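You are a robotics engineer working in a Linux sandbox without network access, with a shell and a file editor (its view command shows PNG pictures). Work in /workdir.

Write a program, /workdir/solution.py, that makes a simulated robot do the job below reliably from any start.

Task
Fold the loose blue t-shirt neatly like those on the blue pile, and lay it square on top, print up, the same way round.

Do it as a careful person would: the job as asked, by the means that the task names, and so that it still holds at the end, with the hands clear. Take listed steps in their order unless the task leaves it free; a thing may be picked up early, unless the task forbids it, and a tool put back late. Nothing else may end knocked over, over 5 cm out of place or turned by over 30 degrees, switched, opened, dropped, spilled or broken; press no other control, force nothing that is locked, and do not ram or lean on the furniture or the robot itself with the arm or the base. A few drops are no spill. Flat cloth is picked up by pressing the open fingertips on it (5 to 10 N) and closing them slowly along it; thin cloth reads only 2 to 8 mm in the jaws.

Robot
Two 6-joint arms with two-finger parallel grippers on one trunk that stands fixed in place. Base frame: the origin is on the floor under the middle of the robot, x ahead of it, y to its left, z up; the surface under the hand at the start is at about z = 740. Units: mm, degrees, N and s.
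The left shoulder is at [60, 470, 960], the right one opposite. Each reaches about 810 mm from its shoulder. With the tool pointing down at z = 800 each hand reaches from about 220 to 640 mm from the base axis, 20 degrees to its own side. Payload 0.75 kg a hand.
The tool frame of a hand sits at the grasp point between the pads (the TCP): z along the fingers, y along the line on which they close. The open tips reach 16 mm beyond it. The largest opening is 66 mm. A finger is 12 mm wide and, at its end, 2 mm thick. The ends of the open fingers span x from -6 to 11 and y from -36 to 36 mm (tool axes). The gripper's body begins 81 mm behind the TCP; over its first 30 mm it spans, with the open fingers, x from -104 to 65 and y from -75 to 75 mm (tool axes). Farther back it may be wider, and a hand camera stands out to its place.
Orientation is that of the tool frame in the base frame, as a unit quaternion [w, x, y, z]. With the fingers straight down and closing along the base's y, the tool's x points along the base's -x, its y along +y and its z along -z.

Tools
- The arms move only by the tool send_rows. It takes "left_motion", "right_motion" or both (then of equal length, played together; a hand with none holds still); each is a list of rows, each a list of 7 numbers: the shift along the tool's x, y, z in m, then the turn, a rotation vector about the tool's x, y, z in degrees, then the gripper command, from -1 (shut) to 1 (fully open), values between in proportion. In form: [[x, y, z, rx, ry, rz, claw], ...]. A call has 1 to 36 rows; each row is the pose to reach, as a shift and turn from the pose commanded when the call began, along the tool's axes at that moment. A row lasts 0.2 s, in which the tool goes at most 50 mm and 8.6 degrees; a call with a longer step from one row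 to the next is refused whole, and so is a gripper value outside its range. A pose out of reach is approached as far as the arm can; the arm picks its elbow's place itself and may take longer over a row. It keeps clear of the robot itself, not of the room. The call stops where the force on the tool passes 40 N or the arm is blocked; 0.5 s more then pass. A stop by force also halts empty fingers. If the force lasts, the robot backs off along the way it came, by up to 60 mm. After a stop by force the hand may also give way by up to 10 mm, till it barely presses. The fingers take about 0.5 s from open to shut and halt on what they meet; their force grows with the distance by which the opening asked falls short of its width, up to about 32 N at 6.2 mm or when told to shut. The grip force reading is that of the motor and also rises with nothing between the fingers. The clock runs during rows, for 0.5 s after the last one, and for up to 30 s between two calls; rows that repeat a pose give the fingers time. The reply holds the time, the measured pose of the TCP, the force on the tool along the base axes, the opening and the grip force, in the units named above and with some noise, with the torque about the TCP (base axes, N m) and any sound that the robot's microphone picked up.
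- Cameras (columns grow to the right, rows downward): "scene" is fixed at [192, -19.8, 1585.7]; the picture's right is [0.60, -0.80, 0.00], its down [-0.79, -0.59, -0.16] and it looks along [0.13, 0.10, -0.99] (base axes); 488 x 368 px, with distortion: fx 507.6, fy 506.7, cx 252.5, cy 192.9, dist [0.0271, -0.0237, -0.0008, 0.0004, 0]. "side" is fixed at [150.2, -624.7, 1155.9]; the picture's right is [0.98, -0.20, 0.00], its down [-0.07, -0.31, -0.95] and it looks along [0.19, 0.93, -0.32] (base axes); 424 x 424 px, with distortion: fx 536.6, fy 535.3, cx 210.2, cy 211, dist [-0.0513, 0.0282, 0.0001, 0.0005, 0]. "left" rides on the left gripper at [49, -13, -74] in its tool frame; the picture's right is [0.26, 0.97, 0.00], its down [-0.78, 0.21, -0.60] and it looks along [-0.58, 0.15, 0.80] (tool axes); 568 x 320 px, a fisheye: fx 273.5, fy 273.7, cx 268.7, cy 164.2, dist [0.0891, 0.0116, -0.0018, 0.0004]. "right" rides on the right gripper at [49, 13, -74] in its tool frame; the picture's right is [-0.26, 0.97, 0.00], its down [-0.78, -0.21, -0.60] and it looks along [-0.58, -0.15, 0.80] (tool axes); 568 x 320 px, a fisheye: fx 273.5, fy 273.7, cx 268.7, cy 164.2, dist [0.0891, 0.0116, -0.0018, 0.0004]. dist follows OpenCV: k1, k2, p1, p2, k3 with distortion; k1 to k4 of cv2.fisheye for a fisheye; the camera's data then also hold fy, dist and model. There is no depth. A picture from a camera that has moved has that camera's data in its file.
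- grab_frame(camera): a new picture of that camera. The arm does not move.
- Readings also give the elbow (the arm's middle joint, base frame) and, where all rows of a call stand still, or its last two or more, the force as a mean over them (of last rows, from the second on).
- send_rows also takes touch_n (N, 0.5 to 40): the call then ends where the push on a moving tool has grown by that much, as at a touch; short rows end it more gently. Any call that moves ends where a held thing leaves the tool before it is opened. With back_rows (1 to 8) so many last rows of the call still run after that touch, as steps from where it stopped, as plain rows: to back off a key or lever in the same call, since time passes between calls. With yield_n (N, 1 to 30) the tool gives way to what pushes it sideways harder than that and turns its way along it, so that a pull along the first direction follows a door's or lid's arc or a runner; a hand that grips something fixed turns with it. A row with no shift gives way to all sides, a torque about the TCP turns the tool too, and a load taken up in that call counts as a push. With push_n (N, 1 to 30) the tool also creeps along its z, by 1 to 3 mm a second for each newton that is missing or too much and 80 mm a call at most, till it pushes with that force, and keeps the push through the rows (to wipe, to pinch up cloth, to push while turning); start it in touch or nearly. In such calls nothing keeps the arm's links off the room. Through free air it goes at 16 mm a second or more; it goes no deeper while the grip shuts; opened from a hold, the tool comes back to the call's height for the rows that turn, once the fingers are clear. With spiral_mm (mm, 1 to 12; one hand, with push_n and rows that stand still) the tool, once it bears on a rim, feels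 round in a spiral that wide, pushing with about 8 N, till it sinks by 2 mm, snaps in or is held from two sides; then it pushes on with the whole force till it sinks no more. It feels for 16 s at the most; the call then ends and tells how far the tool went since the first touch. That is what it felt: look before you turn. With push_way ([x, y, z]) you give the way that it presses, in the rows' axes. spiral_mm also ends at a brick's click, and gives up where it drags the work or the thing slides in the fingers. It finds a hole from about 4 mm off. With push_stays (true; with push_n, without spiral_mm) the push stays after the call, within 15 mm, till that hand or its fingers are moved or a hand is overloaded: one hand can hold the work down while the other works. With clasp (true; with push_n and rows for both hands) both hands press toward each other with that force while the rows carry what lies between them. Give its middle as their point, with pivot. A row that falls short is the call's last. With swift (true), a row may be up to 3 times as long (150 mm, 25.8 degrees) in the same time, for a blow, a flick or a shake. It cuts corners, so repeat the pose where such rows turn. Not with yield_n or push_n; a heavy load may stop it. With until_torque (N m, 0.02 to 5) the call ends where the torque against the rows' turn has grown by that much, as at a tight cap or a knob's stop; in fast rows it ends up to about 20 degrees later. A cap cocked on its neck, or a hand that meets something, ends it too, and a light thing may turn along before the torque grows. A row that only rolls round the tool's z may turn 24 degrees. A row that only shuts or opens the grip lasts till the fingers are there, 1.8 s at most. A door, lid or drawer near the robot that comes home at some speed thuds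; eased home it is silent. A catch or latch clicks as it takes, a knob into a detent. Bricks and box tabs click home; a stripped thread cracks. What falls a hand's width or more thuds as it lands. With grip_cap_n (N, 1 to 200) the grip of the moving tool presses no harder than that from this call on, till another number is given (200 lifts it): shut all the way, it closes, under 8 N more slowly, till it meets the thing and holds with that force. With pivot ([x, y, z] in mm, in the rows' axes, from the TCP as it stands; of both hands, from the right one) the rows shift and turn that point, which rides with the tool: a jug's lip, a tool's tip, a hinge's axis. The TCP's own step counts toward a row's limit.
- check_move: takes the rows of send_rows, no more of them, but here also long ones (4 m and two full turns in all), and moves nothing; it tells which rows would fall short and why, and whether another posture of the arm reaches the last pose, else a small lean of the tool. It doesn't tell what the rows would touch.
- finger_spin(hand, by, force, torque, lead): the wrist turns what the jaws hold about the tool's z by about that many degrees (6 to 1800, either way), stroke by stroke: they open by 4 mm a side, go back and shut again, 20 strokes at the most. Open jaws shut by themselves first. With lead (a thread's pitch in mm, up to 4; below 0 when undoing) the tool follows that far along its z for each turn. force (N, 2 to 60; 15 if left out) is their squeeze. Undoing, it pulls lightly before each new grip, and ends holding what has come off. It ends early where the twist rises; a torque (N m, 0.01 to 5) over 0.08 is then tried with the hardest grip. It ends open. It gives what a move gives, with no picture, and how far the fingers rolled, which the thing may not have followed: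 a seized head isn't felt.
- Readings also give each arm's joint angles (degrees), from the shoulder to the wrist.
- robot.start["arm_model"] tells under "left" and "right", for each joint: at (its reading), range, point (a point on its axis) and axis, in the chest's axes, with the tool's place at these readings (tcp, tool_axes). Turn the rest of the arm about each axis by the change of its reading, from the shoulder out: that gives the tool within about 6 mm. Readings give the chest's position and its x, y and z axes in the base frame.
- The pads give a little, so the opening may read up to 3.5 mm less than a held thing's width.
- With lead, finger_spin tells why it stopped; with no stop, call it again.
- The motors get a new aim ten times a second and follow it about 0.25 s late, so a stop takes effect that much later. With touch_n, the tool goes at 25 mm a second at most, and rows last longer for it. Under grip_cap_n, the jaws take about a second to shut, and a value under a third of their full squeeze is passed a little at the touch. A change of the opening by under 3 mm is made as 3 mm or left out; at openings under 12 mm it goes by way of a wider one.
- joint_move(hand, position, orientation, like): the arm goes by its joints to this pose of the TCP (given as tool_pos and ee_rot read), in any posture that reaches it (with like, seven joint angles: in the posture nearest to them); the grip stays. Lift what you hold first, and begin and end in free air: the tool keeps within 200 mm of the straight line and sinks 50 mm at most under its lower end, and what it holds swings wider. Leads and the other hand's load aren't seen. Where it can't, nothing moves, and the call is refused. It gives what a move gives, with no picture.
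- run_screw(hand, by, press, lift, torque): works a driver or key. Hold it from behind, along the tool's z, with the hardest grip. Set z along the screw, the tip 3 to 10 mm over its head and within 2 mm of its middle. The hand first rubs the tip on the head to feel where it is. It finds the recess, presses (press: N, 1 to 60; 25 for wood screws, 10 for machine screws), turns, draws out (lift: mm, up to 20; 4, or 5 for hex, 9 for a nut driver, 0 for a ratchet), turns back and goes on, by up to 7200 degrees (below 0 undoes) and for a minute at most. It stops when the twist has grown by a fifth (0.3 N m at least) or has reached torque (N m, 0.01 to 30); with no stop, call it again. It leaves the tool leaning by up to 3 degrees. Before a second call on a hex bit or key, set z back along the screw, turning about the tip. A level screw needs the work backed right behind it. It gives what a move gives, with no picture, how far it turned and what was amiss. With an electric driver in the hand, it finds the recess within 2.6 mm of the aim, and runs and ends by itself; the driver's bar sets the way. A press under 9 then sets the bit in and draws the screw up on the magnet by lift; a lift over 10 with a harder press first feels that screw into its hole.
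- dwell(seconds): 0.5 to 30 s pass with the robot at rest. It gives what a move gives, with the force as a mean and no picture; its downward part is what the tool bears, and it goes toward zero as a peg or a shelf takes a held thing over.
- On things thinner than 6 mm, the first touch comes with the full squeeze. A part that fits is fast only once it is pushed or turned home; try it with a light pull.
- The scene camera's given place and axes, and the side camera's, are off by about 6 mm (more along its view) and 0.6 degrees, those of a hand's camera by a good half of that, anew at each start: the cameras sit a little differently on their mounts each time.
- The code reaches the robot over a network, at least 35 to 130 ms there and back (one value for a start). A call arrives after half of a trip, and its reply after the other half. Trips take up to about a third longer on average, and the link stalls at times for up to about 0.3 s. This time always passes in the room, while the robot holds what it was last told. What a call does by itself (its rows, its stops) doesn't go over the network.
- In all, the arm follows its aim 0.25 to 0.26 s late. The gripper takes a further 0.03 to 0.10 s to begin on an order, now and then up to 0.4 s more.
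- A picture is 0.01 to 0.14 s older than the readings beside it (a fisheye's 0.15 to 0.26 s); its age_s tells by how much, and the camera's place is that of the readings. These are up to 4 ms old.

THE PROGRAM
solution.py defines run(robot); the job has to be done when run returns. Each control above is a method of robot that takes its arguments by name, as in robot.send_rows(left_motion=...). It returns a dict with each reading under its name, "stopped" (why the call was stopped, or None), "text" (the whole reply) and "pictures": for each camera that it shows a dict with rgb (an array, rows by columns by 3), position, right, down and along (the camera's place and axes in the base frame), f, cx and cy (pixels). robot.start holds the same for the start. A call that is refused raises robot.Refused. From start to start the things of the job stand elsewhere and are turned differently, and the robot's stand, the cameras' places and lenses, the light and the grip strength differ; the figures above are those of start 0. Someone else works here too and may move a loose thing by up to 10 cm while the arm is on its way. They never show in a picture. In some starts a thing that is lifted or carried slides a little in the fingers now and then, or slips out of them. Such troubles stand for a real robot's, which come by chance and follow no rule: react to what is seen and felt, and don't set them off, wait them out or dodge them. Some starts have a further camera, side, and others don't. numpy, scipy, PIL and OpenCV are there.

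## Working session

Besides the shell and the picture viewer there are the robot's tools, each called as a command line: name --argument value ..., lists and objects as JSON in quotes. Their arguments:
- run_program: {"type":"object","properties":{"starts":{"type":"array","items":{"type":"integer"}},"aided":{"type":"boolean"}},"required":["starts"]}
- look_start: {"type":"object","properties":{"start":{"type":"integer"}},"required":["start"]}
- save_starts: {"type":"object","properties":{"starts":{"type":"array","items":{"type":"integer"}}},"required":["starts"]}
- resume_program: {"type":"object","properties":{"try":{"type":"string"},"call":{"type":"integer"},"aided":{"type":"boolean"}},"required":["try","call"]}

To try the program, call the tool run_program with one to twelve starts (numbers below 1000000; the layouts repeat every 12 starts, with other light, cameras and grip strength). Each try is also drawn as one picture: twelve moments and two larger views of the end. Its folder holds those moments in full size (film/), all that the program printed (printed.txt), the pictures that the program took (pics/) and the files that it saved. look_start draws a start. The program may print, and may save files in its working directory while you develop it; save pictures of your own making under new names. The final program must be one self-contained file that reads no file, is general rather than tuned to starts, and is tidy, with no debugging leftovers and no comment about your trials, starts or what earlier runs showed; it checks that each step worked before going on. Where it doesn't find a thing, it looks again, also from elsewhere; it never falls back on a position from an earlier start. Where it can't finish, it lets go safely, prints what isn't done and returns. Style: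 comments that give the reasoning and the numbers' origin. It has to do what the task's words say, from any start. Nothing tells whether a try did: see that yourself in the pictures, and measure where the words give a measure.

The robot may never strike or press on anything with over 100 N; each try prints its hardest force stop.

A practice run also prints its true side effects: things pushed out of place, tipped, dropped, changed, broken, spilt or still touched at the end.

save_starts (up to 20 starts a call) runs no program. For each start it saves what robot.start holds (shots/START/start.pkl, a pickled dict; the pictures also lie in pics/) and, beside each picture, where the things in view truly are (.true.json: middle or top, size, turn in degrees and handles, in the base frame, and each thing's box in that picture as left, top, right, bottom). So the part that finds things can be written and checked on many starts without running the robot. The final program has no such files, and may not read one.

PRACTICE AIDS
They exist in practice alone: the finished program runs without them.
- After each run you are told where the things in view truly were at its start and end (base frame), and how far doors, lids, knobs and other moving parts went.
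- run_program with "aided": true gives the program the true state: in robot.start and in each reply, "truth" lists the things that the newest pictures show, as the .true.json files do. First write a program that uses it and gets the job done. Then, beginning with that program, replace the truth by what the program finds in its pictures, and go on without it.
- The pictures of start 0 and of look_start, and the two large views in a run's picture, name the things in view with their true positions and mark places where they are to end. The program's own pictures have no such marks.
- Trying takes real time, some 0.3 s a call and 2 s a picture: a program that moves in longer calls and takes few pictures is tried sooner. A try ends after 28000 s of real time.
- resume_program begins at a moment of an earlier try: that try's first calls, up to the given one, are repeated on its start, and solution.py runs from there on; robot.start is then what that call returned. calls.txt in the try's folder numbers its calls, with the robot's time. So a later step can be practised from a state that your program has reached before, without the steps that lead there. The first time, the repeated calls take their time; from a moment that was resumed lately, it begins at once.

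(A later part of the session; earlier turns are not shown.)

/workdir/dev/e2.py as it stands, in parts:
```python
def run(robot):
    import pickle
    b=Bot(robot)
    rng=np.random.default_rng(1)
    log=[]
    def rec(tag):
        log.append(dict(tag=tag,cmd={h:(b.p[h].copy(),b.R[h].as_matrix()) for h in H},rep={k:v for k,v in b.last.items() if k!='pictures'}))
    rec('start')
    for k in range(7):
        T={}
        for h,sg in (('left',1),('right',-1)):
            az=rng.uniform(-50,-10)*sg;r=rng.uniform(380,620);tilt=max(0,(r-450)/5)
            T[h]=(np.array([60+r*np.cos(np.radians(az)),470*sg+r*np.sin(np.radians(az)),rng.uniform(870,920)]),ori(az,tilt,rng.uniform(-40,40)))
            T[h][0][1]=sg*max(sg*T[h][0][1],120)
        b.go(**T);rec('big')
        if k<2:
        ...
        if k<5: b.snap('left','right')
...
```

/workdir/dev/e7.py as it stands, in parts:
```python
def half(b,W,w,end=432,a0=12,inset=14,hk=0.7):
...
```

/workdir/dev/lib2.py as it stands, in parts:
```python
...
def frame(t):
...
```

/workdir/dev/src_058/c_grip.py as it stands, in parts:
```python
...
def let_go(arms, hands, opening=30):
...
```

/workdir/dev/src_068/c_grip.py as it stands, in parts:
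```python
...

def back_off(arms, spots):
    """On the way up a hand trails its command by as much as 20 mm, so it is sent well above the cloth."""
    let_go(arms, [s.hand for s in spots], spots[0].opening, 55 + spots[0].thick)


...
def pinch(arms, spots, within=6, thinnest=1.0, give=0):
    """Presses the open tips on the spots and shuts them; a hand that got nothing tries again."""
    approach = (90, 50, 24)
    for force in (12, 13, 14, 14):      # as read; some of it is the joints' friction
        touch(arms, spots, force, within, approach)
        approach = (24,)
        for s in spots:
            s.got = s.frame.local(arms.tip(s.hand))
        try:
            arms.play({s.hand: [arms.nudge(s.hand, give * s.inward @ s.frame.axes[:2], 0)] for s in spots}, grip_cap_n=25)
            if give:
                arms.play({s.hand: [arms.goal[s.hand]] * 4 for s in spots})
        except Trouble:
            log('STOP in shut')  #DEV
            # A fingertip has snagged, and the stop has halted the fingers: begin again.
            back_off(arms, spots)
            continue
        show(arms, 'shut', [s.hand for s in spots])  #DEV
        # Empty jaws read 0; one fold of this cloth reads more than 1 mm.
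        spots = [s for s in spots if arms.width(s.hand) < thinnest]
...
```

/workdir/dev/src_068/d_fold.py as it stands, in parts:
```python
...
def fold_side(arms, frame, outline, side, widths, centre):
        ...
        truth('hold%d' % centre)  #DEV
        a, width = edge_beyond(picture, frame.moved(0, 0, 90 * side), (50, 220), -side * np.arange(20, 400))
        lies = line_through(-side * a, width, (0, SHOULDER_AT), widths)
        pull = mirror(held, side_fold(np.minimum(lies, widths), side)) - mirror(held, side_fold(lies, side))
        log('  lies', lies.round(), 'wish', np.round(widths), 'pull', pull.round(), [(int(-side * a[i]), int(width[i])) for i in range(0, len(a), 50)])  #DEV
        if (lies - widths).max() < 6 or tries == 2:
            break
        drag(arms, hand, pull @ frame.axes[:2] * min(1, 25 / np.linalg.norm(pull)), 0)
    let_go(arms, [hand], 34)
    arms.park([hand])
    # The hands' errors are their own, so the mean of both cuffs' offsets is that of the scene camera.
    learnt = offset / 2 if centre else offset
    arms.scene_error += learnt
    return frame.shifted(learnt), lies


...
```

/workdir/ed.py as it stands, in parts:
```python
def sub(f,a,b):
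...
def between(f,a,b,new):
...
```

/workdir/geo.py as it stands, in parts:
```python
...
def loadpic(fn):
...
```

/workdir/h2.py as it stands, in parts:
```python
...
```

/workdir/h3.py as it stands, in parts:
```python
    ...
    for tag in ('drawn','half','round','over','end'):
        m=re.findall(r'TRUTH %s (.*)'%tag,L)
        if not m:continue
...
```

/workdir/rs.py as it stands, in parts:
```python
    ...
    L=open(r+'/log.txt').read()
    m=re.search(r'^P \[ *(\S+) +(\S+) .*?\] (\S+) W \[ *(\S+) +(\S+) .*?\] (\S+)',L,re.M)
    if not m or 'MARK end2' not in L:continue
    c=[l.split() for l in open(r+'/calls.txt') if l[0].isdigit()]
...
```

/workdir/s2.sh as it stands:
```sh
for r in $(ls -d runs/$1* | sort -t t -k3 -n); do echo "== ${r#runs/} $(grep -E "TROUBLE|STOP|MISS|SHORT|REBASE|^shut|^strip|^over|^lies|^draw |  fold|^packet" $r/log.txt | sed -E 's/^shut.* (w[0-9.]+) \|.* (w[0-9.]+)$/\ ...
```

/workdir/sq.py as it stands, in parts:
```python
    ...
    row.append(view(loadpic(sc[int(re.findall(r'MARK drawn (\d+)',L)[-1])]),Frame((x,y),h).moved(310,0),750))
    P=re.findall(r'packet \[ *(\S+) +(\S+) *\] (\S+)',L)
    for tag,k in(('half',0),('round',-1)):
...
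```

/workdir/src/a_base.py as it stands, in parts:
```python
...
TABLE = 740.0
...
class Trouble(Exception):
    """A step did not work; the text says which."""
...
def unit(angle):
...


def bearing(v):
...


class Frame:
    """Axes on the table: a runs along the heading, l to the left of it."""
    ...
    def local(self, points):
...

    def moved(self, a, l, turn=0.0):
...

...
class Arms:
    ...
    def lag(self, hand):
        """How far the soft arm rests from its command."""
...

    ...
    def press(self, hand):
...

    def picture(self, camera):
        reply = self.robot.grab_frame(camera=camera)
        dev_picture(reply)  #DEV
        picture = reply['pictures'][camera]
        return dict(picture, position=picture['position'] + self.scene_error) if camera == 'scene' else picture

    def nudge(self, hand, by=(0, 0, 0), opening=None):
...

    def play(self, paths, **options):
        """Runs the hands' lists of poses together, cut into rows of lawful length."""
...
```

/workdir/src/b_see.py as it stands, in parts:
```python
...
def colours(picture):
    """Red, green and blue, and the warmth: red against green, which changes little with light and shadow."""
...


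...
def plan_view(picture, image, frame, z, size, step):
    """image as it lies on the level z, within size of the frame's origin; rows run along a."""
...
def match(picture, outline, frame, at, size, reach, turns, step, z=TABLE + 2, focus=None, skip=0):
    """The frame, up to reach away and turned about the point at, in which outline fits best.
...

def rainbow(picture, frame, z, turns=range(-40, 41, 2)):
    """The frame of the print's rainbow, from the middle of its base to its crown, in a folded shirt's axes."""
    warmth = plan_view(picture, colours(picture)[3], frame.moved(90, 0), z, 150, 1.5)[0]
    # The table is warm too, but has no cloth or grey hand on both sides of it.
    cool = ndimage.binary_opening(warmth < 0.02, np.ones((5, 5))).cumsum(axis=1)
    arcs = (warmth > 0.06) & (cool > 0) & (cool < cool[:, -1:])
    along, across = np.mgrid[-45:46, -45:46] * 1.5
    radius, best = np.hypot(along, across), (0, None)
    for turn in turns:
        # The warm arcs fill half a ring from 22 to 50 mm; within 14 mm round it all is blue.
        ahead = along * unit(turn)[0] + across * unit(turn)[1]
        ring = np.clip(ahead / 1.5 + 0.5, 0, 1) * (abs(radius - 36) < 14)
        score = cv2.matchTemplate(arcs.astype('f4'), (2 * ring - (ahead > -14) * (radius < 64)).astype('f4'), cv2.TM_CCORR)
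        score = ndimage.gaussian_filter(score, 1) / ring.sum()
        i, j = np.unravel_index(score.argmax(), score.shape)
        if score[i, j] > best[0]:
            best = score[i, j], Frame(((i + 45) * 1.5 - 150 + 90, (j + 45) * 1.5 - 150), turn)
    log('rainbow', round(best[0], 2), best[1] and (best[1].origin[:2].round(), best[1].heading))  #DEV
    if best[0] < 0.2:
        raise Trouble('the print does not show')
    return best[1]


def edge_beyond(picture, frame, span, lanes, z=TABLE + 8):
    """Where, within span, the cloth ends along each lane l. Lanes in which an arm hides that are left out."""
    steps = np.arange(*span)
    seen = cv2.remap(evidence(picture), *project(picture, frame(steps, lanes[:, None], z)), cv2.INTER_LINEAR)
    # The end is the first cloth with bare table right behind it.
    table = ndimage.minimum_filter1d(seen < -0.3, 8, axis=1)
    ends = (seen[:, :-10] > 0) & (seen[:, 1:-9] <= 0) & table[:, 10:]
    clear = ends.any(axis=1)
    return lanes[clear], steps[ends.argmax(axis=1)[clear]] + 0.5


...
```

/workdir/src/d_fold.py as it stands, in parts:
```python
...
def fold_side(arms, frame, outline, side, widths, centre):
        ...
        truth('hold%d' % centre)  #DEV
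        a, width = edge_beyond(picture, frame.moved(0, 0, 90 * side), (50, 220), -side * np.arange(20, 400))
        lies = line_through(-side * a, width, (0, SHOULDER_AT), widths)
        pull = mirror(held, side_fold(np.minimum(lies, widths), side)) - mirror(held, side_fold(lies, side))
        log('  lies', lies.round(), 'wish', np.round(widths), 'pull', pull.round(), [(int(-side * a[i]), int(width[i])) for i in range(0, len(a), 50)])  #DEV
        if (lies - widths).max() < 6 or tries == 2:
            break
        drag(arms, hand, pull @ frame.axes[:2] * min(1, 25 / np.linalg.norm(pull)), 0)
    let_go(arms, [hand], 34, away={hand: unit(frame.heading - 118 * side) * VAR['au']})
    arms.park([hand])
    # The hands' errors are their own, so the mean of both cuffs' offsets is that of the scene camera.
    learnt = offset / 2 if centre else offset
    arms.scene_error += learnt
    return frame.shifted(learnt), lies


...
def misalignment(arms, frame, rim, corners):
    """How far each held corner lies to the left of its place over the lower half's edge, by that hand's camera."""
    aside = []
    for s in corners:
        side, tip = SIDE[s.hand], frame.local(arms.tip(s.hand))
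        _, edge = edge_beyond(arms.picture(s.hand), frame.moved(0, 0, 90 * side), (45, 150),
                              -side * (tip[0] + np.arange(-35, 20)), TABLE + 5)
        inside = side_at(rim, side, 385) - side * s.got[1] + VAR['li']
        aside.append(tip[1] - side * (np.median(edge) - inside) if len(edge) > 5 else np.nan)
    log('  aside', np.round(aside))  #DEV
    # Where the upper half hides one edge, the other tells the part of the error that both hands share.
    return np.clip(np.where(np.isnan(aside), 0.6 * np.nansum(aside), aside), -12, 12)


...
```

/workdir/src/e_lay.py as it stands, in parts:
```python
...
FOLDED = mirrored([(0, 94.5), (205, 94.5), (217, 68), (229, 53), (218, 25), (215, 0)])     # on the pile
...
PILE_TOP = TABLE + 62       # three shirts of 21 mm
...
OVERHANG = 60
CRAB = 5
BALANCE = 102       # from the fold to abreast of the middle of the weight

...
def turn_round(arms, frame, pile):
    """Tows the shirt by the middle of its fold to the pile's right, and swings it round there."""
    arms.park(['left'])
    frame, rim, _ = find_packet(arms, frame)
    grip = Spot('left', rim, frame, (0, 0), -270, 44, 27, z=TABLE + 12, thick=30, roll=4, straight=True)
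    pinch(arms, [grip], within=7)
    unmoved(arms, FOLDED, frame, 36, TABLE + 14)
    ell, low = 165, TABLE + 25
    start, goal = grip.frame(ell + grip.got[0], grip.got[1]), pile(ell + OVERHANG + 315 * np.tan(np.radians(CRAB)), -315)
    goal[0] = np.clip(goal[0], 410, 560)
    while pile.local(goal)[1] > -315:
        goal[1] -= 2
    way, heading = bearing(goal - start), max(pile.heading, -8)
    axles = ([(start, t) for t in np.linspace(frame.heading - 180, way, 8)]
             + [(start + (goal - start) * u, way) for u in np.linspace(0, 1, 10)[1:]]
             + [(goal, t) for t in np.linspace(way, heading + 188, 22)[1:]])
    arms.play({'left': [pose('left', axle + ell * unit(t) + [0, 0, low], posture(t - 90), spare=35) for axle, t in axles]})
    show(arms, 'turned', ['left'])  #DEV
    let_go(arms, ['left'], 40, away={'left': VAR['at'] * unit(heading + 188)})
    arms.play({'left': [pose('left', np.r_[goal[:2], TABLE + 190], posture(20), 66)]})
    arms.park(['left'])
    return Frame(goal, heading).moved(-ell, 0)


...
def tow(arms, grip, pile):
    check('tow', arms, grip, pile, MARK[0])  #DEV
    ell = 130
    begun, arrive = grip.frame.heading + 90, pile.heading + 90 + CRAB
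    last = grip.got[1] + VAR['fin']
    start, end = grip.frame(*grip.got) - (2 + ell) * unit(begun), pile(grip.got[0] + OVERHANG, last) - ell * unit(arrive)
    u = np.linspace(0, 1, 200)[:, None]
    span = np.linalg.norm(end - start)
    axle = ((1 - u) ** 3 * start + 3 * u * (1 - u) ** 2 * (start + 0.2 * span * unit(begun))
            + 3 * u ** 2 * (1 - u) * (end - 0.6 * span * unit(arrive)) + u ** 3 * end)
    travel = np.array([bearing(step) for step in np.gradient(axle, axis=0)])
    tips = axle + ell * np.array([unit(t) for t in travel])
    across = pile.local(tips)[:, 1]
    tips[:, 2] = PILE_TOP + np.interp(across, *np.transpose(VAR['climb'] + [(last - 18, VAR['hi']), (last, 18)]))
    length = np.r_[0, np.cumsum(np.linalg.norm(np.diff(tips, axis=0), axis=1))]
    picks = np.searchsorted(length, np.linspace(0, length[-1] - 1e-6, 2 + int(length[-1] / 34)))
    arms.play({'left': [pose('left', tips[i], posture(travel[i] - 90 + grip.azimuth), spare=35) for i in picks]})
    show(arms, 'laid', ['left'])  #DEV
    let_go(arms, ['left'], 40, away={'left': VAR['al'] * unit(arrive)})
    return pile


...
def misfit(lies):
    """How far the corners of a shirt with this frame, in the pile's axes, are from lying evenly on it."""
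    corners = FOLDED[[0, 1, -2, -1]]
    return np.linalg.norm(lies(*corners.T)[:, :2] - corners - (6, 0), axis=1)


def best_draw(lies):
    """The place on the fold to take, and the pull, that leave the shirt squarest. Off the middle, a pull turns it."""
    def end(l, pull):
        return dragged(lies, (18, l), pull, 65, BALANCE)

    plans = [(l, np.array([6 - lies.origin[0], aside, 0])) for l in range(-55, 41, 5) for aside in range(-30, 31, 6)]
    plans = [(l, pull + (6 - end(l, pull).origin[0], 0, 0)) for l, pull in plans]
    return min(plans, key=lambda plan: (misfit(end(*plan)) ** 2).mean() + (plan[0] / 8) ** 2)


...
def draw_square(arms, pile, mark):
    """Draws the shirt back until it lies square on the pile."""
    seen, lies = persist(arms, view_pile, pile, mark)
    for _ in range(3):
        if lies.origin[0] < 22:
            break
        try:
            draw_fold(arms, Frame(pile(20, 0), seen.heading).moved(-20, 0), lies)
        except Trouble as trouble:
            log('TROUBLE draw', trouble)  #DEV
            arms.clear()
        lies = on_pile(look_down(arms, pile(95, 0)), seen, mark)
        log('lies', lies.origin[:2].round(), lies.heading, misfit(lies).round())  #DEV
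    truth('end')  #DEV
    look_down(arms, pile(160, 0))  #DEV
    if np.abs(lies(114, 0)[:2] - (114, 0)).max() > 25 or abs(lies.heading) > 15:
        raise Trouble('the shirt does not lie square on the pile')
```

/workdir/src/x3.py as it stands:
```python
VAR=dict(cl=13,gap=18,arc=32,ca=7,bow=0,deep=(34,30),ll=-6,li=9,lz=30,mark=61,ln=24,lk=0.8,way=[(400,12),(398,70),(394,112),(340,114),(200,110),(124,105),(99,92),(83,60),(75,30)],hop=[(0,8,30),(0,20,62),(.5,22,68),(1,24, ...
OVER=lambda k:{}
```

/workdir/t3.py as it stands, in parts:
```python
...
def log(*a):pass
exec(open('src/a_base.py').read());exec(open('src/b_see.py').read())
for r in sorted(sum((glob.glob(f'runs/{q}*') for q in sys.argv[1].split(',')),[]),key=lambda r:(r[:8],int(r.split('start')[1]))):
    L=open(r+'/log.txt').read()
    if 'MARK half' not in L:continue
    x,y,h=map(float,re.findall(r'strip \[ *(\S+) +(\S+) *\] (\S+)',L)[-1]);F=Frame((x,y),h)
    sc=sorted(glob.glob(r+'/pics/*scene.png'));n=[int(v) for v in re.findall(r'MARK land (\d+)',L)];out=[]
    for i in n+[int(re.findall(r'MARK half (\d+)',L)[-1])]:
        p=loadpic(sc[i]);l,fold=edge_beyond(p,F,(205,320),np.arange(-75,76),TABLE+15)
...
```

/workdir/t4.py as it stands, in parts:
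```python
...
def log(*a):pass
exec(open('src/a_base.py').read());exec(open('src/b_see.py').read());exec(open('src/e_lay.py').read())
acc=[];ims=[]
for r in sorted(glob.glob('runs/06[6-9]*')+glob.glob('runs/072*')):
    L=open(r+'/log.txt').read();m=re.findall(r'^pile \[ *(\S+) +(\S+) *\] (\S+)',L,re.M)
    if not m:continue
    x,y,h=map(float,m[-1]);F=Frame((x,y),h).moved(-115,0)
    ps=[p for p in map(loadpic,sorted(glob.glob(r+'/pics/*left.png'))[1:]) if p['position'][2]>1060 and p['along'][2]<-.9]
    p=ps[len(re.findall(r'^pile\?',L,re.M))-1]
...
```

View /workdir/m.png

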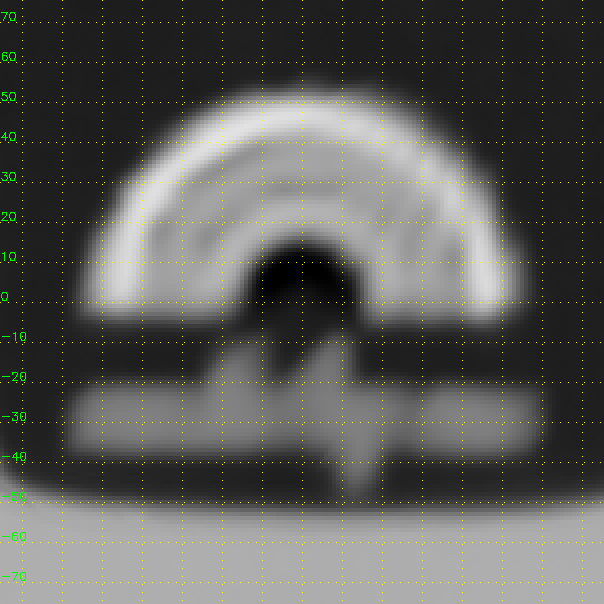

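```bash
cd /workdir && python - <<'EOF'
from ed import *
between('b_see.py','def rainbow(','def edge_beyond(','''def rainbow(picture, frame, z, turns=range(-24, 25)):
    """The frame of the print, from the middle of the rainbow's base to its crown, in a folded shirt's axes."""
    red, green, _, warmth = (plan_view(picture, channel, frame.moved(90, 0), z, 159, 1.5)[0] for channel in colours(picture))
    # The table is warm too, but has no cloth or grey hand on both sides of it.
    cool = ndimage.binary_opening(warmth < 0.02, np.ones((5, 5))).cumsum(axis=1)
    printed = ((warmth > 0.06) | ((warmth > -0.15) & (red > 120) & (green > 130))) & (cool > 0) & (cool < cool[:, -1:])
    cells, best = np.moveaxis(np.mgrid[-51:52, -51:52] * 1.5, 0, -1), (0, None)
    for turn in turns:
        # The warm arcs fill half a ring from 22 to 50 mm. The lettering is a band of 116 by 17 mm below it.
        a, l = np.moveaxis(Frame((0, 0), turn).local(cells), -1, 0)
        ring = np.clip(a / 1.5 + 0.5, 0, 1) * (abs(np.hypot(a, l) - 36) < 14)
        shape = ring + np.clip((8.5 - abs(a + 29.5)) / 1.5 + 0.5, 0, 1) * (abs(l) < 58)
        around = (a > -46) & (np.hypot(a.clip(0), l) < 64)
        score = cv2.matchTemplate(printed.astype('f4'), (2 * shape - around).astype('f4'), cv2.TM_CCORR)
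        score = ndimage.gaussian_filter(score, 1) / ring.sum()
        i, j = np.unravel_index(score.argmax(), score.shape)
        if score[i, j] > best[0]:
            best = score[i, j], Frame((i * 1.5 + 7.5, j * 1.5 - 82.5), turn)
    log('rainbow', round(best[0], 2), best[1] and (best[1].origin[:2].round(), best[1].heading))  #DEV
    if best[0] < 0.2:
        raise Trouble('the print does not show')
    return best[1]


''')
EOF
cat > t5.py <<'EOF'
import glob,cv2,numpy as np,re,sys,ast
from geo import *
S=[]
def log(*a):S.append(a)
exec(open('src/a_base.py').read());exec(open('src/b_see.py').read());exec(open('src/e_lay.py').read())
def tr(L,tag,F):
    T=ast.literal_eval(re.findall(r'TRUTH %s (.*)'%tag,L)[-1]);c=F.local(np.array(T['corners'],float));c=c[np.lexsort((c[:,1]>0,c[:,0]>c[:,0].mean()))]
    return 'fold %4d %4d yaw %3d axis %3d'%(*c[:2].mean(0),bearing(c[1]-c[0])-90,bearing(c[2:].mean(0)-c[:2].mean(0)))
for r in sorted(sum((glob.glob(f'runs/{q}*') for q in sys.argv[1].split(',')),[])):
    L=open(r+'/log.txt').read();m=re.findall(r'^pile \[ *(\S+) +(\S+) *\] (\S+)',L,re.M)
    if 'MARK end' not in L:continue
    x,y,h=map(float,m[-1]);F=Frame((x,y),h).moved(-115,0)
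    ps=[p for p in map(loadpic,sorted(glob.glob(r+'/pics/*left.png'))[1:]) if p['position'][2]>1060 and p['along'][2]<-.9]
    b=rainbow(ps[len(re.findall(r'^pile\?',L,re.M))-1],F,PILE_TOP);o='%s P%.2f %d'%(r[5:].replace('start',''),S[-1][1],b.heading)
    sc=sorted(glob.glob(r+'/pics/*scene.png'));x,y,h=map(float,re.findall(r'packet \[ *(\S+) +(\S+) *\] (\S+)',L)[0])
    mk=rainbow(loadpic(sc[int(re.findall(r'MARK half (\d+)',L)[-1])]),Frame((x,y),h),TABLE+28);o+=' M%.2f %d %d %d'%(S[-1][1],*mk.origin[:2],mk.heading)
    x,y,h=map(float,re.findall(r'^P \[ *(\S+) +(\S+) .*?\] (\S+)',L,re.M)[-1]);P=Frame((x,y),h)
    seen,fit=match(ps[-3],FOLDED,P,(20,0),130,45,range(-14,15,2),1.5,PILE_TOP,focus=60)
    for tag,p in(('over',ps[-3]),('end',ps[-2])):
        x,y,h=map(float,re.findall(r'PILE %s \[(\S+), (\S+), \S+ (\S+)'%tag,L)[-1]);T=Frame((x,y),h).moved(-114.5,0)
        b=rainbow(p,seen,PILE_TOP+28).moved(10-mk.origin[0],-mk.origin[1]);o+=' | %.2f %4d %4d %3d  '%(S[-1][1],*b.origin[:2],b.heading)+tr(L,tag,T)
    print(o,'dh %d'%(seen.heading-h),re.findall(r'^draw (.*)',L,re.M))
EOF
python t5.py 068,072; python t3.py 072
```

```text
068_27 P1.14 1 M1.11 58 -4 -1 | 0.68   63    3   1  fold   72    4 yaw   1 axis   2 | 0.65   10    9 -10  fold   18   -4 yaw  -3 axis   0 dh 0 ['-20 [-50.  -6.   0.]']
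068_29 P1.15 1 M0.97 64 -16 -1 | 0.80   77   -1   9  fold   80  -13 yaw   8 axis   8 | 0.71   -1    4  -2  fold    7   -7 yaw   1 axis  -1 dh 1 ['-5 [-66.  12.   0.]']
068_30 P1.16 -1 M1.05 70 -12 3 | 0.88   67   -7  11  fold   84  -16 yaw   6 axis  11 | 0.64  -11   18  -5  fold    5   -3 yaw  -5 axis  -4 dh 2 ['-5 [-74.  18.   0.]']
068_33 P1.09 1 M1.01 63 4 2 | 0.67   72    9  -1  fold   74    6 yaw   2 axis   1 | 0.65   10    3 -12  fold   12   -6 yaw  -2 axis   0 dh 0 ['-15 [-59. -12.   0.]']
068_34 P1.17 -1 M1.08 69 6 -1 | 0.78   72  -10   7  fold   75    2 yaw   2 axis   9 | 0.71   -2   -8   4  fold   -2   -5 yaw   4 axis   9 dh -1 ['-20 [-60.  -6.   0.]']
072_24 P1.14 -3 M1.11 57 -7 -2 | 0.87   77    3   3  fold   74    2 yaw   3 axis   7 | 0.56   16  -14   9  fold   14   -7 yaw   7 axis   9 dh 4 ['-5 [-55.   0.   0.]']
072_27 P1.16 -1 M1.04 58 -3 0 | 0.79   63   10   3  fold   68   10 yaw   2 axis   6 | 0.81    3    4  -7  fold   12   -2 yaw   0 axis   3 dh -1 ['-25 [-51. -12.   0.]']
072_29 P1.16 -1 M1.11 60 -15 -4 | 0.84   82   28   7  fold   85   17 yaw   7 axis   9 | 0.83   13   19  -3  fold   17    3 yaw   2 axis   6 dh 1 ['-35 [-74. -18.   0.]']
072_33 P1.12 1 M1.08 58 3 -2 | 1.01   74   11   4  fold   77    0 yaw  -1 axis   5 | 0.90    0   -9  -7  fold    8  -24 yaw  -3 axis   0 dh 1 ['-30 [-67. -18.   0.]']
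072_34 P1.17 -2 M1.08 57 10 -1 | 0.74   80  -30  12  fold   80  -14 yaw  10 axis  15 | 0.71    0   -4   2  fold    0    4 yaw   4 axis   5 dh 0 ['-5 [-66.  18.   0.]']
072_start24 [255 251] m[60 -6] 0 | [240 236] m[69 -8] 0 | [241 238] m[70 -6] 0
072_start27 [241 241] m[50 -9] 0 | [229 231] m[62 -9] 0 | [230 232] m[62 -8] 0
072_start29 [247 244] m[ 60 -14] 0 | [244 242] m[ 63 -15] 0 | [244 242] m[ 63 -15] 0
072_start33 [239 238] m[57  2] 0 | [231 232] m[62  2] 0 | [232 233] m[60  2] 0
072_start34 [242 240] m[58  6] 0 | [237 236] m[60  8] 0 | [237 237] m[60  8] 0
```

```bash
cd /workdir && cp -r src dev/src_072 && python - <<'EOF'
from ed import *
import re
sub('d_fold.py',"let_go(arms, [hand], 34, away={hand: unit(frame.heading - 118 * side) * VAR['au']})","let_go(arms, [hand], 34)")
sub('d_fold.py',"    return np.clip(np.where(np.isnan(aside), 0.6 * np.nansum(aside), aside), -12, 12)","    seen = np.abs(aside) < 22\n    return np.where(seen, aside, 0.6 * np.sum(aside, where=seen)).clip(-12, 12)")
s=open('src/e_lay.py').read()
s=s.replace('CRAB = 5\n','').replace(' + 315 * np.tan(np.radians(CRAB))','').replace(' + 90 + CRAB',' + 90')
s=s.replace(" - corners - (6, 0), axis=1)"," - corners, axis=1)").replace("np.array([6 - lies.origin[0], aside, 0])","np.array([-lies.origin[0], aside, 0])").replace("pull + (6 - end(l, pull).origin[0], 0, 0)","pull - (end(l, pull).origin[0], 0, 0)").replace("lies.origin[0] < 22","lies.origin[0] < 16").replace("abs(lies.heading) > 15","abs(lies.heading) > 18")
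open('src/e_lay.py','w').write(s)
sub('c_grip.py','''        try:
            arms.play({s.hand: [arms.nudge(s.hand, give * s.inward @ s.frame.axes[:2], 0)] for s in spots}, grip_cap_n=25)''','''        # The tips' friction adds twice the push to the force read, so a hand that presses hard is eased.
        ease = {s.hand: np.clip(min(0.6 * (arms.press(s.hand) - 13), arms.lag(s.hand)[2] - 8), 0, 4) + 3 * stops for s in spots}
        try:
            arms.play({s.hand: [arms.nudge(s.hand, np.r_[give * s.inward, ease[s.hand]] @ s.frame.axes, 0)] for s in spots},
                      grip_cap_n=25)''')
sub('c_grip.py',"    approach = (90, 50, 24)\n    for force","    approach, stops = (90, 50, 24), 0\n    for force")
sub('c_grip.py',"            back_off(arms, spots)\n            continue","            back_off(arms, spots)\n            stops += 1\n            continue")
sub('c_grip.py',"            if give:\n                arms.play({s.hand: [arms.goal[s.hand]] * 4 for s in spots})","            # A row that also moves does not wait for the fingers.\n            if give or any(ease.values()):\n                arms.play({s.hand: [arms.goal[s.hand]] * 4 for s in spots})")
s=open('src/x3.py').read()
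s=re.sub(r"way=\[.*?\],hop","way=[(400,12),(398,60),(390,105),(340,114),(200,110),(139,105),(114,92),(98,60),(90,30)],hop",s).replace('au=26,','').replace('fin=17','fin=6').replace('pa=10','pa=4').replace('pb=20','pb=26')
open('src/x3.py','w').write(s)
EOF
python mk.py x3
```

```text
(no output)
```

run_program --starts '[34,36,37,38,40,41]' --aided true

```text
start 34: the program ran to its end; ended at 206 s after 141 calls; force stops 1, the hardest at 40 N; side effects: none; picture: runs/073_start34/film.png
truly, at the start (base frame, mm): blue t-shirt middle [460.0, 68.0, 742.0], its own corners (two of the hem, then the upper outer ends) [[231.0, -102.0, 742.0], [226.0, 231.0, 742.0], [569.0, 321.0, 742.0], [579.0, -183.0, 743.0]], the middle of its top edge [663.0, 71.0, 742.0], 100% lying open; folded blue t-shirt middle [371.0, 412.0, 792.0], turned -70.0 degrees; folded blue t-shirt middle [382.0, 411.0, 771.0], turned -68.0 degrees; folded blue t-shirt middle [374.0, 416.0, 750.0], turned -71.0 degrees
truly, at the end (base frame, mm): blue t-shirt middle [353.0, 414.0, 816.0], its own corners (two of the hem, then the upper outer ends) [[402.0, 516.0, 809.0], [478.0, 392.0, 809.0], [359.0, 437.0, 819.0], [345.0, 423.0, 810.0]], the middle of its top edge [443.0, 473.0, 810.0], 28% lying open; folded blue t-shirt middle [368.0, 421.0, 792.0], turned -65.0 degrees; folded blue t-shirt middle [382.0, 412.0, 771.0], turned -68.0 degrees; folded blue t-shirt middle [375.0, 416.0, 750.0], turned -71.0 degrees

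start 36: the program ran to its end; ended at 168 s after 126 calls; force stops 0; side effects: none; picture: runs/073_start36/film.png
truly, at the start (base frame, mm): blue t-shirt middle [457.0, -1.0, 742.0], its own corners (two of the hem, then the upper outer ends) [[304.0, -242.0, 742.0], [180.0, 67.0, 742.0], [469.0, 276.0, 743.0], [657.0, -192.0, 743.0]], the middle of its top edge [645.0, 75.0, 742.0], 100% lying open; folded blue t-shirt middle [363.0, 419.0, 792.0], turned -88.0 degrees; folded blue t-shirt middle [376.0, 420.0, 771.0], turned -87.0 degrees; folded blue t-shirt middle [369.0, 423.0, 750.0], turned -90.0 degrees
truly, at the end (base frame, mm): blue t-shirt middle [359.0, 423.0, 815.0], its own corners (two of the hem, then the upper outer ends) [[411.0, 512.0, 808.0], [446.0, 373.0, 807.0], [395.0, 443.0, 822.0], [364.0, 441.0, 807.0]], the middle of its top edge [476.0, 448.0, 802.0], 30% lying open; folded blue t-shirt middle [362.0, 430.0, 792.0], turned -83.0 degrees; folded blue t-shirt middle [376.0, 420.0, 771.0], turned -87.0 degrees; folded blue t-shirt middle [369.0, 423.0, 750.0], turned -90.0 degrees

start 37: the program ran to its end; ended at 184 s after 127 calls; force stops 0; side effects: none; picture: runs/073_start37/film.png
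truly, at the start (base frame, mm): blue t-shirt middle [432.0, 64.0, 742.0], its own corners (two of the hem, then the upper outer ends) [[191.0, -89.0, 742.0], [211.0, 244.0, 742.0], [562.0, 309.0, 743.0], [532.0, -195.0, 743.0]], the middle of its top edge [635.0, 52.0, 742.0], 100% lying open; folded blue t-shirt middle [372.0, 536.0, 792.0], turned -116.0 degrees; folded blue t-shirt middle [379.0, 533.0, 771.0], turned -115.0 degrees; folded blue t-shirt middle [376.0, 541.0, 750.0], turned -117.0 degrees
truly, at the end (base frame, mm): blue t-shirt middle [367.0, 534.0, 815.0], its own corners (two of the hem, then the upper outer ends) [[462.0, 568.0, 809.0], [413.0, 439.0, 806.0], [402.0, 539.0, 807.0], [377.0, 542.0, 807.0]], the middle of its top edge [483.0, 508.0, 803.0], 30% lying open; folded blue t-shirt middle [376.0, 546.0, 792.0], turned -111.0 degrees; folded blue t-shirt middle [380.0, 533.0, 771.0], turned -114.0 degrees; folded blue t-shirt middle [376.0, 541.0, 750.0], turned -117.0 degrees

start 38: the program ran to its end; ended at 178 s after 125 calls; force stops 0; side effects: none; picture: runs/073_start38/film.png
truly, at the start (base frame, mm): blue t-shirt middle [458.0, 92.0, 742.0], its own corners (two of the hem, then the upper outer ends) [[243.0, -95.0, 742.0], [212.0, 236.0, 742.0], [549.0, 354.0, 743.0], [596.0, -148.0, 743.0]], the middle of its top edge [660.0, 111.0, 742.0], 100% lying open; folded blue t-shirt middle [398.0, 500.0, 792.0], turned -115.0 degrees; folded blue t-shirt middle [405.0, 496.0, 771.0], turned -113.0 degrees; folded blue t-shirt middle [401.0, 505.0, 750.0], turned -116.0 degrees
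truly, at the end (base frame, mm): blue t-shirt middle [391.0, 508.0, 815.0], its own corners (two of the hem, then the upper outer ends) [[496.0, 544.0, 808.0], [458.0, 415.0, 808.0], [443.0, 523.0, 817.0], [400.0, 522.0, 811.0]], the middle of its top edge [496.0, 480.0, 804.0], 28% lying open; folded blue t-shirt middle [402.0, 509.0, 792.0], turned -110.0 degrees; folded blue t-shirt middle [406.0, 496.0, 771.0], turned -113.0 degrees; folded blue t-shirt middle [402.0, 505.0, 750.0], turned -116.0 degrees

start 40: the program ran to its end; ended at 208 s after 143 calls; force stops 2, the hardest at 40 N; side effects: none; picture: runs/073_start40/film.png
truly, at the start (base frame, mm): blue t-shirt middle [451.0, 41.0, 742.0], its own corners (two of the hem, then the upper outer ends) [[212.0, -115.0, 742.0], [228.0, 218.0, 742.0], [578.0, 287.0, 743.0], [554.0, -217.0, 743.0]], the middle of its top edge [654.0, 31.0, 742.0], 100% lying open; folded blue t-shirt middle [339.0, 468.0, 792.0], turned -106.0 degrees; folded blue t-shirt middle [347.0, 460.0, 771.0], turned -105.0 degrees; folded blue t-shirt middle [342.0, 469.0, 750.0], turned -108.0 degrees
truly, at the end (base frame, mm): blue t-shirt middle [326.0, 469.0, 815.0], its own corners (two of the hem, then the upper outer ends) [[436.0, 509.0, 809.0], [404.0, 366.0, 807.0], [355.0, 488.0, 815.0], [348.0, 468.0, 807.0]], the middle of its top edge [428.0, 449.0, 811.0], 28% lying open; folded blue t-shirt middle [340.0, 476.0, 792.0], turned -103.0 degrees; folded blue t-shirt middle [345.0, 461.0, 771.0], turned -106.0 degrees; folded blue t-shirt middle [340.0, 470.0, 750.0], turned -108.0 degrees

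start 41: the program ran to its end; ended at 197 s after 133 calls; force stops 0; side effects: none; picture: runs/073_start41/film.png
truly, at the start (base frame, mm): blue t-shirt middle [446.0, -66.0, 742.0], its own corners (two of the hem, then the upper outer ends) [[228.0, -250.0, 742.0], [202.0, 82.0, 742.0], [541.0, 194.0, 743.0], [580.0, -308.0, 743.0]], the middle of its top edge [648.0, -50.0, 742.0], 100% lying open; folded blue t-shirt middle [395.0, 393.0, 792.0], turned -90.0 degrees; folded blue t-shirt middle [407.0, 392.0, 771.0], turned -89.0 degrees; folded blue t-shirt middle [399.0, 396.0, 750.0], turned -92.0 degrees
truly, at the end (base frame, mm): blue t-shirt middle [378.0, 397.0, 815.0], its own corners (two of the hem, then the upper outer ends) [[468.0, 469.0, 808.0], [480.0, 334.0, 808.0], [389.0, 391.0, 807.0], [415.0, 378.0, 820.0]], the middle of its top edge [483.0, 404.0, 810.0], 27% lying open; folded blue t-shirt middle [395.0, 399.0, 792.0], turned -87.0 degrees; folded blue t-shirt middle [408.0, 392.0, 771.0], turned -89.0 degrees; folded blue t-shirt middle [399.0, 395.0, 750.0], turned -91.0 degrees
```

```bash
cd /workdir; sh s2.sh 073; grep -h aside runs/073*/log.txt | tr '\n' ' '; echo; python h2.py 073 | cut -c1-60; python t5.py 073 | sed -E 's/P1.*M[^|]*//'; python e2.py 073 4 | cut -c1-200; python sq.py 073_34,073_36,073_37,073_38,073_40,073_41; python -c "
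import cv2;im=cv2.imread('m.png');cv2.imwrite('m.png',cv2.resize(im,None,fx=.75,fy=.75,interpolation=cv2.INTER_AREA))"
```

```text
== 073_start34 STOPPED stopped in row 1 (left hand): the force on the tool passed its limit at 40 N (the readings are from after the stop); the c;STOP in shut;w2.9;TROUBLE fold_first_side the shirt was moved;w2.5;w3.4;W[183, 184, 183, 182, 186] ;w3.6;W[179, 184, 186, 184, 185] ;w3.4,w3.4;f237,242 h 44;f221,222 h 62;P[231 203];P[231 203];w3.6;P[231 201];w8.1;over [54 1] 3.0;draw -10 [-54 0 0];w4.0;lies [-8 -8] 6.0 [19 23 14 7];
== 073_start36 w2.4;w2.0;W[187, 188, 184, 187, 192] ;w3.4;W[182, 187, 188, 188, 191] ;w3.6,w2.0;f221,215 h 20;f208,212 h 80;P[238 212];P[239 213];w3.4;P[238 214];w9.6;over [49 11] -5.0;draw 0 [-49 -12 0];w4.0;lies [ -6 -12] 6.0 [20 19 10 13];
== 073_start37 w2.0;w1.7;W[181, 183, 184, 183, 188] ;w4.2;W[177, 184, 187, 185, 188] ;w3.1,w2.5;f195,210 h 8;f209,209 h 76;P[231 204];P[231 205];w3.6;P[233 211];w11.5;over [52 7] -4.0;draw 5 [-53 -6 0];w3.9;lies [ -6 -26] 10.0 [35 26 13 27];
== 073_start38 w2.2;w2.2;W[184, 185, 183, 181, 184] ;w2.2;W[184, 186, 185, 182, 183] ;w3.2,w2.9;f236,239 h 44;f220,220 h 66;P[231 209];P[232 209];w3.6;P[228 210];w8.3;over [42 2] -3.0;draw 10 [-42 0 0];w4.0;lies [-8 1] 2.0 [11 14 9 5];
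== 073_start40 w2.4;w2.4;W[189, 191, 188, 186, 188] ;w5.1;W[189, 189, 189, 187, 189] ;w3.3,w3.0;f238,240 h 46;f223,228 h 60;P[229 209];P[229 209];w5.1;P[227 211];w10.5;over [50 8] 5.0;draw -30 [-52 -12 0];STOPPED stopped in row 1 (left hand): the force on the tool passed its limit at 40 N (the readings are from after the stop); the c;STOP in shut;STOPPED stopped in row 4 (left hand): the force on the tool passed its limit at 40 N (the readings are from after the stop); the c;TROUBLE draw a move was stopped: stopped in row 4 (left hand): the force on the tool passed its limit at 40 N (the readings are fr;lies [52 6] 4.0 [46 49 62 59];draw -20 [-53 -6 0];w3.3;SHORT ["left hand out of reach, approached as far as the arm can: row 3 (row 3: the arm would meet the robot's body; short by 6.0 ;SHORT ["left hand out of reach, approached as far as the arm can: row 1 (row 1: the arm would meet the robot's body; short by 17.0;SHORT ["left hand out of reach, approached as far as the arm can: row 1 (row 1: the arm would meet the robot's body; short by 20.0;lies [-9 9] -1.0 [12 9 12 14];
== 073_start41 w2.6;w2.6;W[186, 189, 186, 184, 186] ;w4.9;W[180, 186, 187, 187, 186] ;w3.5,w0.0;MISS ['right'];w3.5;f245,248 h 50;f233,235 h 60;P[229 210];P[229 210];w3.5;P[233 209];w9.0;over [55 15] -7.0;draw 0 [-55 -12 0];w5.8;lies [-11 -9] 1.0 [15 14 11 13];
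  aside [3. 3.]   aside [ 2. 15.]   aside [ 5. -9.]   aside [-14.  12.]   aside [10.  8.]   aside [1. 6.] 
073_start34 half hem[182, 192] neck[206, -1] far[197, 196] |
073_start36 half hem[171, 170] neck[221, -9] far[219, 208] |
073_start37 half hem[183, 172] neck[220, 3] far[186, 220] | 
073_start38 half hem[187, 191] neck[211, -6] far[202, 206] |
073_start40 half hem[196, 190] neck[209, -1] far[194, 203] |
073_start41 half hem[191, 193] neck[208, -1] far[193, 199] |
073_34 | 0.82   56   -4   3  fold   68  -12 yaw   0 axis   9 | 0.72   -4  -13   6  fold    2  -14 yaw   3 axis   7 dh 1 ['-10 [-54.   0.   0.]']
073_36 | 0.85   56    8  -5  fold   65    1 yaw  -1 axis   0 | 0.72    1  -13   6  fold   10  -17 yaw   6 axis   6 dh 3 ['0 [-49. -12.   0.]']
073_37 | 0.85   60    1  -4  fold   64  -11 yaw  -2 axis   2 | 0.78    3  -28  10  fold    9  -31 yaw   5 axis   8 dh 3 ['5 [-53.  -6.   0.]']
073_38 | 0.73   49    0  -3  fold   57   -7 yaw  -2 axis   1 | 0.66    0    0   2  fold    6  -14 yaw   2 axis   5 dh 0 ['10 [-42.   0.   0.]']
073_40 | 0.92   55    0   4  fold   60   -7 yaw   0 axis   6 | 0.86   -6    0  -1  fold    4  -15 yaw   1 axis   0 dh 0 ['-30 [-52. -12.   0.]', '-20 [-53.  -6.   0.]']
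073_41 | 0.88   58   30  -7  fold   65   18 yaw  -8 axis  -6 | 0.73   -9    8   1  fold   -2    0 yaw   0 axis  -1 dh 2 ['0 [-55. -12.   0.]']
073_start34 drag [1. 9.] 5 corners [[9, -104], [-4, 75], [207, -92], [177, 110]] yaw 4 hem [[185, 72], [202, -73]] neck [204.  15.] top 845
073_start36 drag [ 0. 11.] 5 corners [[21, -112], [-1, 77], [231, -89], [207, 102]] yaw 7 hem [[173, 75], [191, -67]] neck [230.   4.] top 841
073_start37 drag [ 0. 11.] 5 corners [[18, -119], [1, 56], [232, -94], [198, 90]] yaw 5 hem [[187, 51], [187, -87]] neck [228.   3.] top 840
073_start38 drag [ 1. 10.] 5 corners [[10, -106], [3, 76], [214, -92], [186, 102]] yaw 2 hem [[191, 65], [199, -69]] neck [213.   5.] top 842
073_start40 drag [-1.  8.] 3 corners [[7, -105], [2, 75], [207, -112], [204, 78]] yaw 2 hem [[201, 54], [202, -93]] neck [206.  -7.] top 841
073_start41 drag [0. 6.] 3 corners [[-2, -90], [-2, 89], [199, -104], [196, 92]] yaw 0 hem [[191, 66], [196, -69]] neck [203.   0.] top 841
```

View /workdir/m.png

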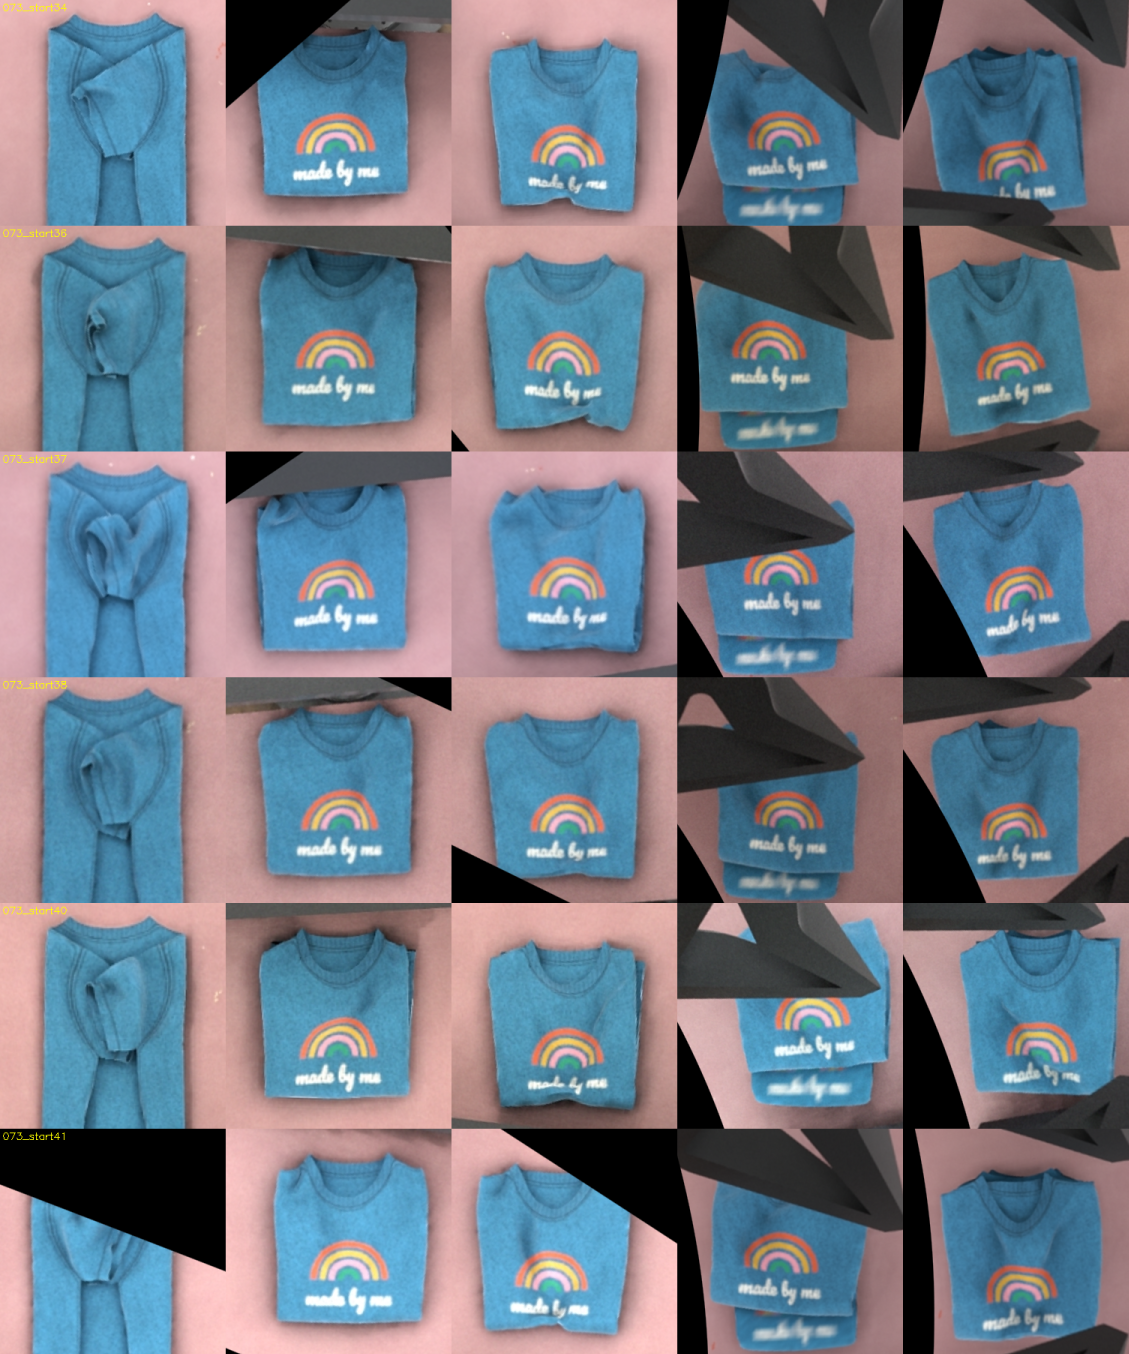

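```bash
cd /workdir && cat > t6.py <<'EOF'
import glob,cv2,numpy as np,re,sys,ast
from geo import *
def log(*a):pass
exec(open('src/a_base.py').read());exec(open('src/b_see.py').read());exec(open('src/e_lay.py').read())
ims=[]
for r in sys.argv[1].split(','):
    r='runs/'+r.replace('_','_start');L=open(r+'/log.txt').read()
    ps=[p for p in map(loadpic,sorted(glob.glob(r+'/pics/*left.png'))[1:]) if p['position'][2]>1060 and p['along'][2]<-.9]
    mk=np.array(re.findall(r'MARK half.*?rainbow \S+ \(array\(\[ *(\S+), +(\S+) *\]',L,re.S)[0],float)
    x,y,h=map(float,re.findall(r'^P \[ *(\S+) +(\S+) .*?\] (\S+)',L,re.M)[-1]);P=Frame((x,y),h);n=len(re.findall(r'^pile\?',L,re.M))
    seen,fit=match(ps[n],FOLDED,P,(20,0),130,45,range(-14,15,2),1.5,PILE_TOP,focus=60);row=[]
    for p,z in((ps[n],802),(ps[-2],802),(ps[-1],802)):
        im=np.ascontiguousarray(plan_view(p,np.ascontiguousarray(p['rgb'][:,:,::-1]),seen.moved(120,0),z,150,.8)[0][::-1,::-1])
        def px(q,zz):
            c=seen.local(np.array(p['position']));q=c+(q[:,:2]-c)*(p['position'][2]-z)/(p['position'][2]-zz)
            return np.round(np.c_[150-q[:,1],270-q[:,0]]/.8).astype('i4')
        cv2.polylines(im,[px(FOLDED,802)],1,(0,255,255))
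        b=rainbow(p,seen,PILE_TOP+28).moved(4-mk[0],-mk[1]);cv2.polylines(im,[px(b(*FOLDED.T),815)],1,(0,0,255))
        cv2.putText(im,r[5:]+' %d %d'%tuple(mk),(3,14),0,0.45,(0,255,255),1);row.append(im)
    ims.append(np.vstack(row))
cv2.imwrite('m.png',np.hstack(ims))
EOF
python t6.py 073_34,073_36,073_37,073_40
```

```text
(no output)
```

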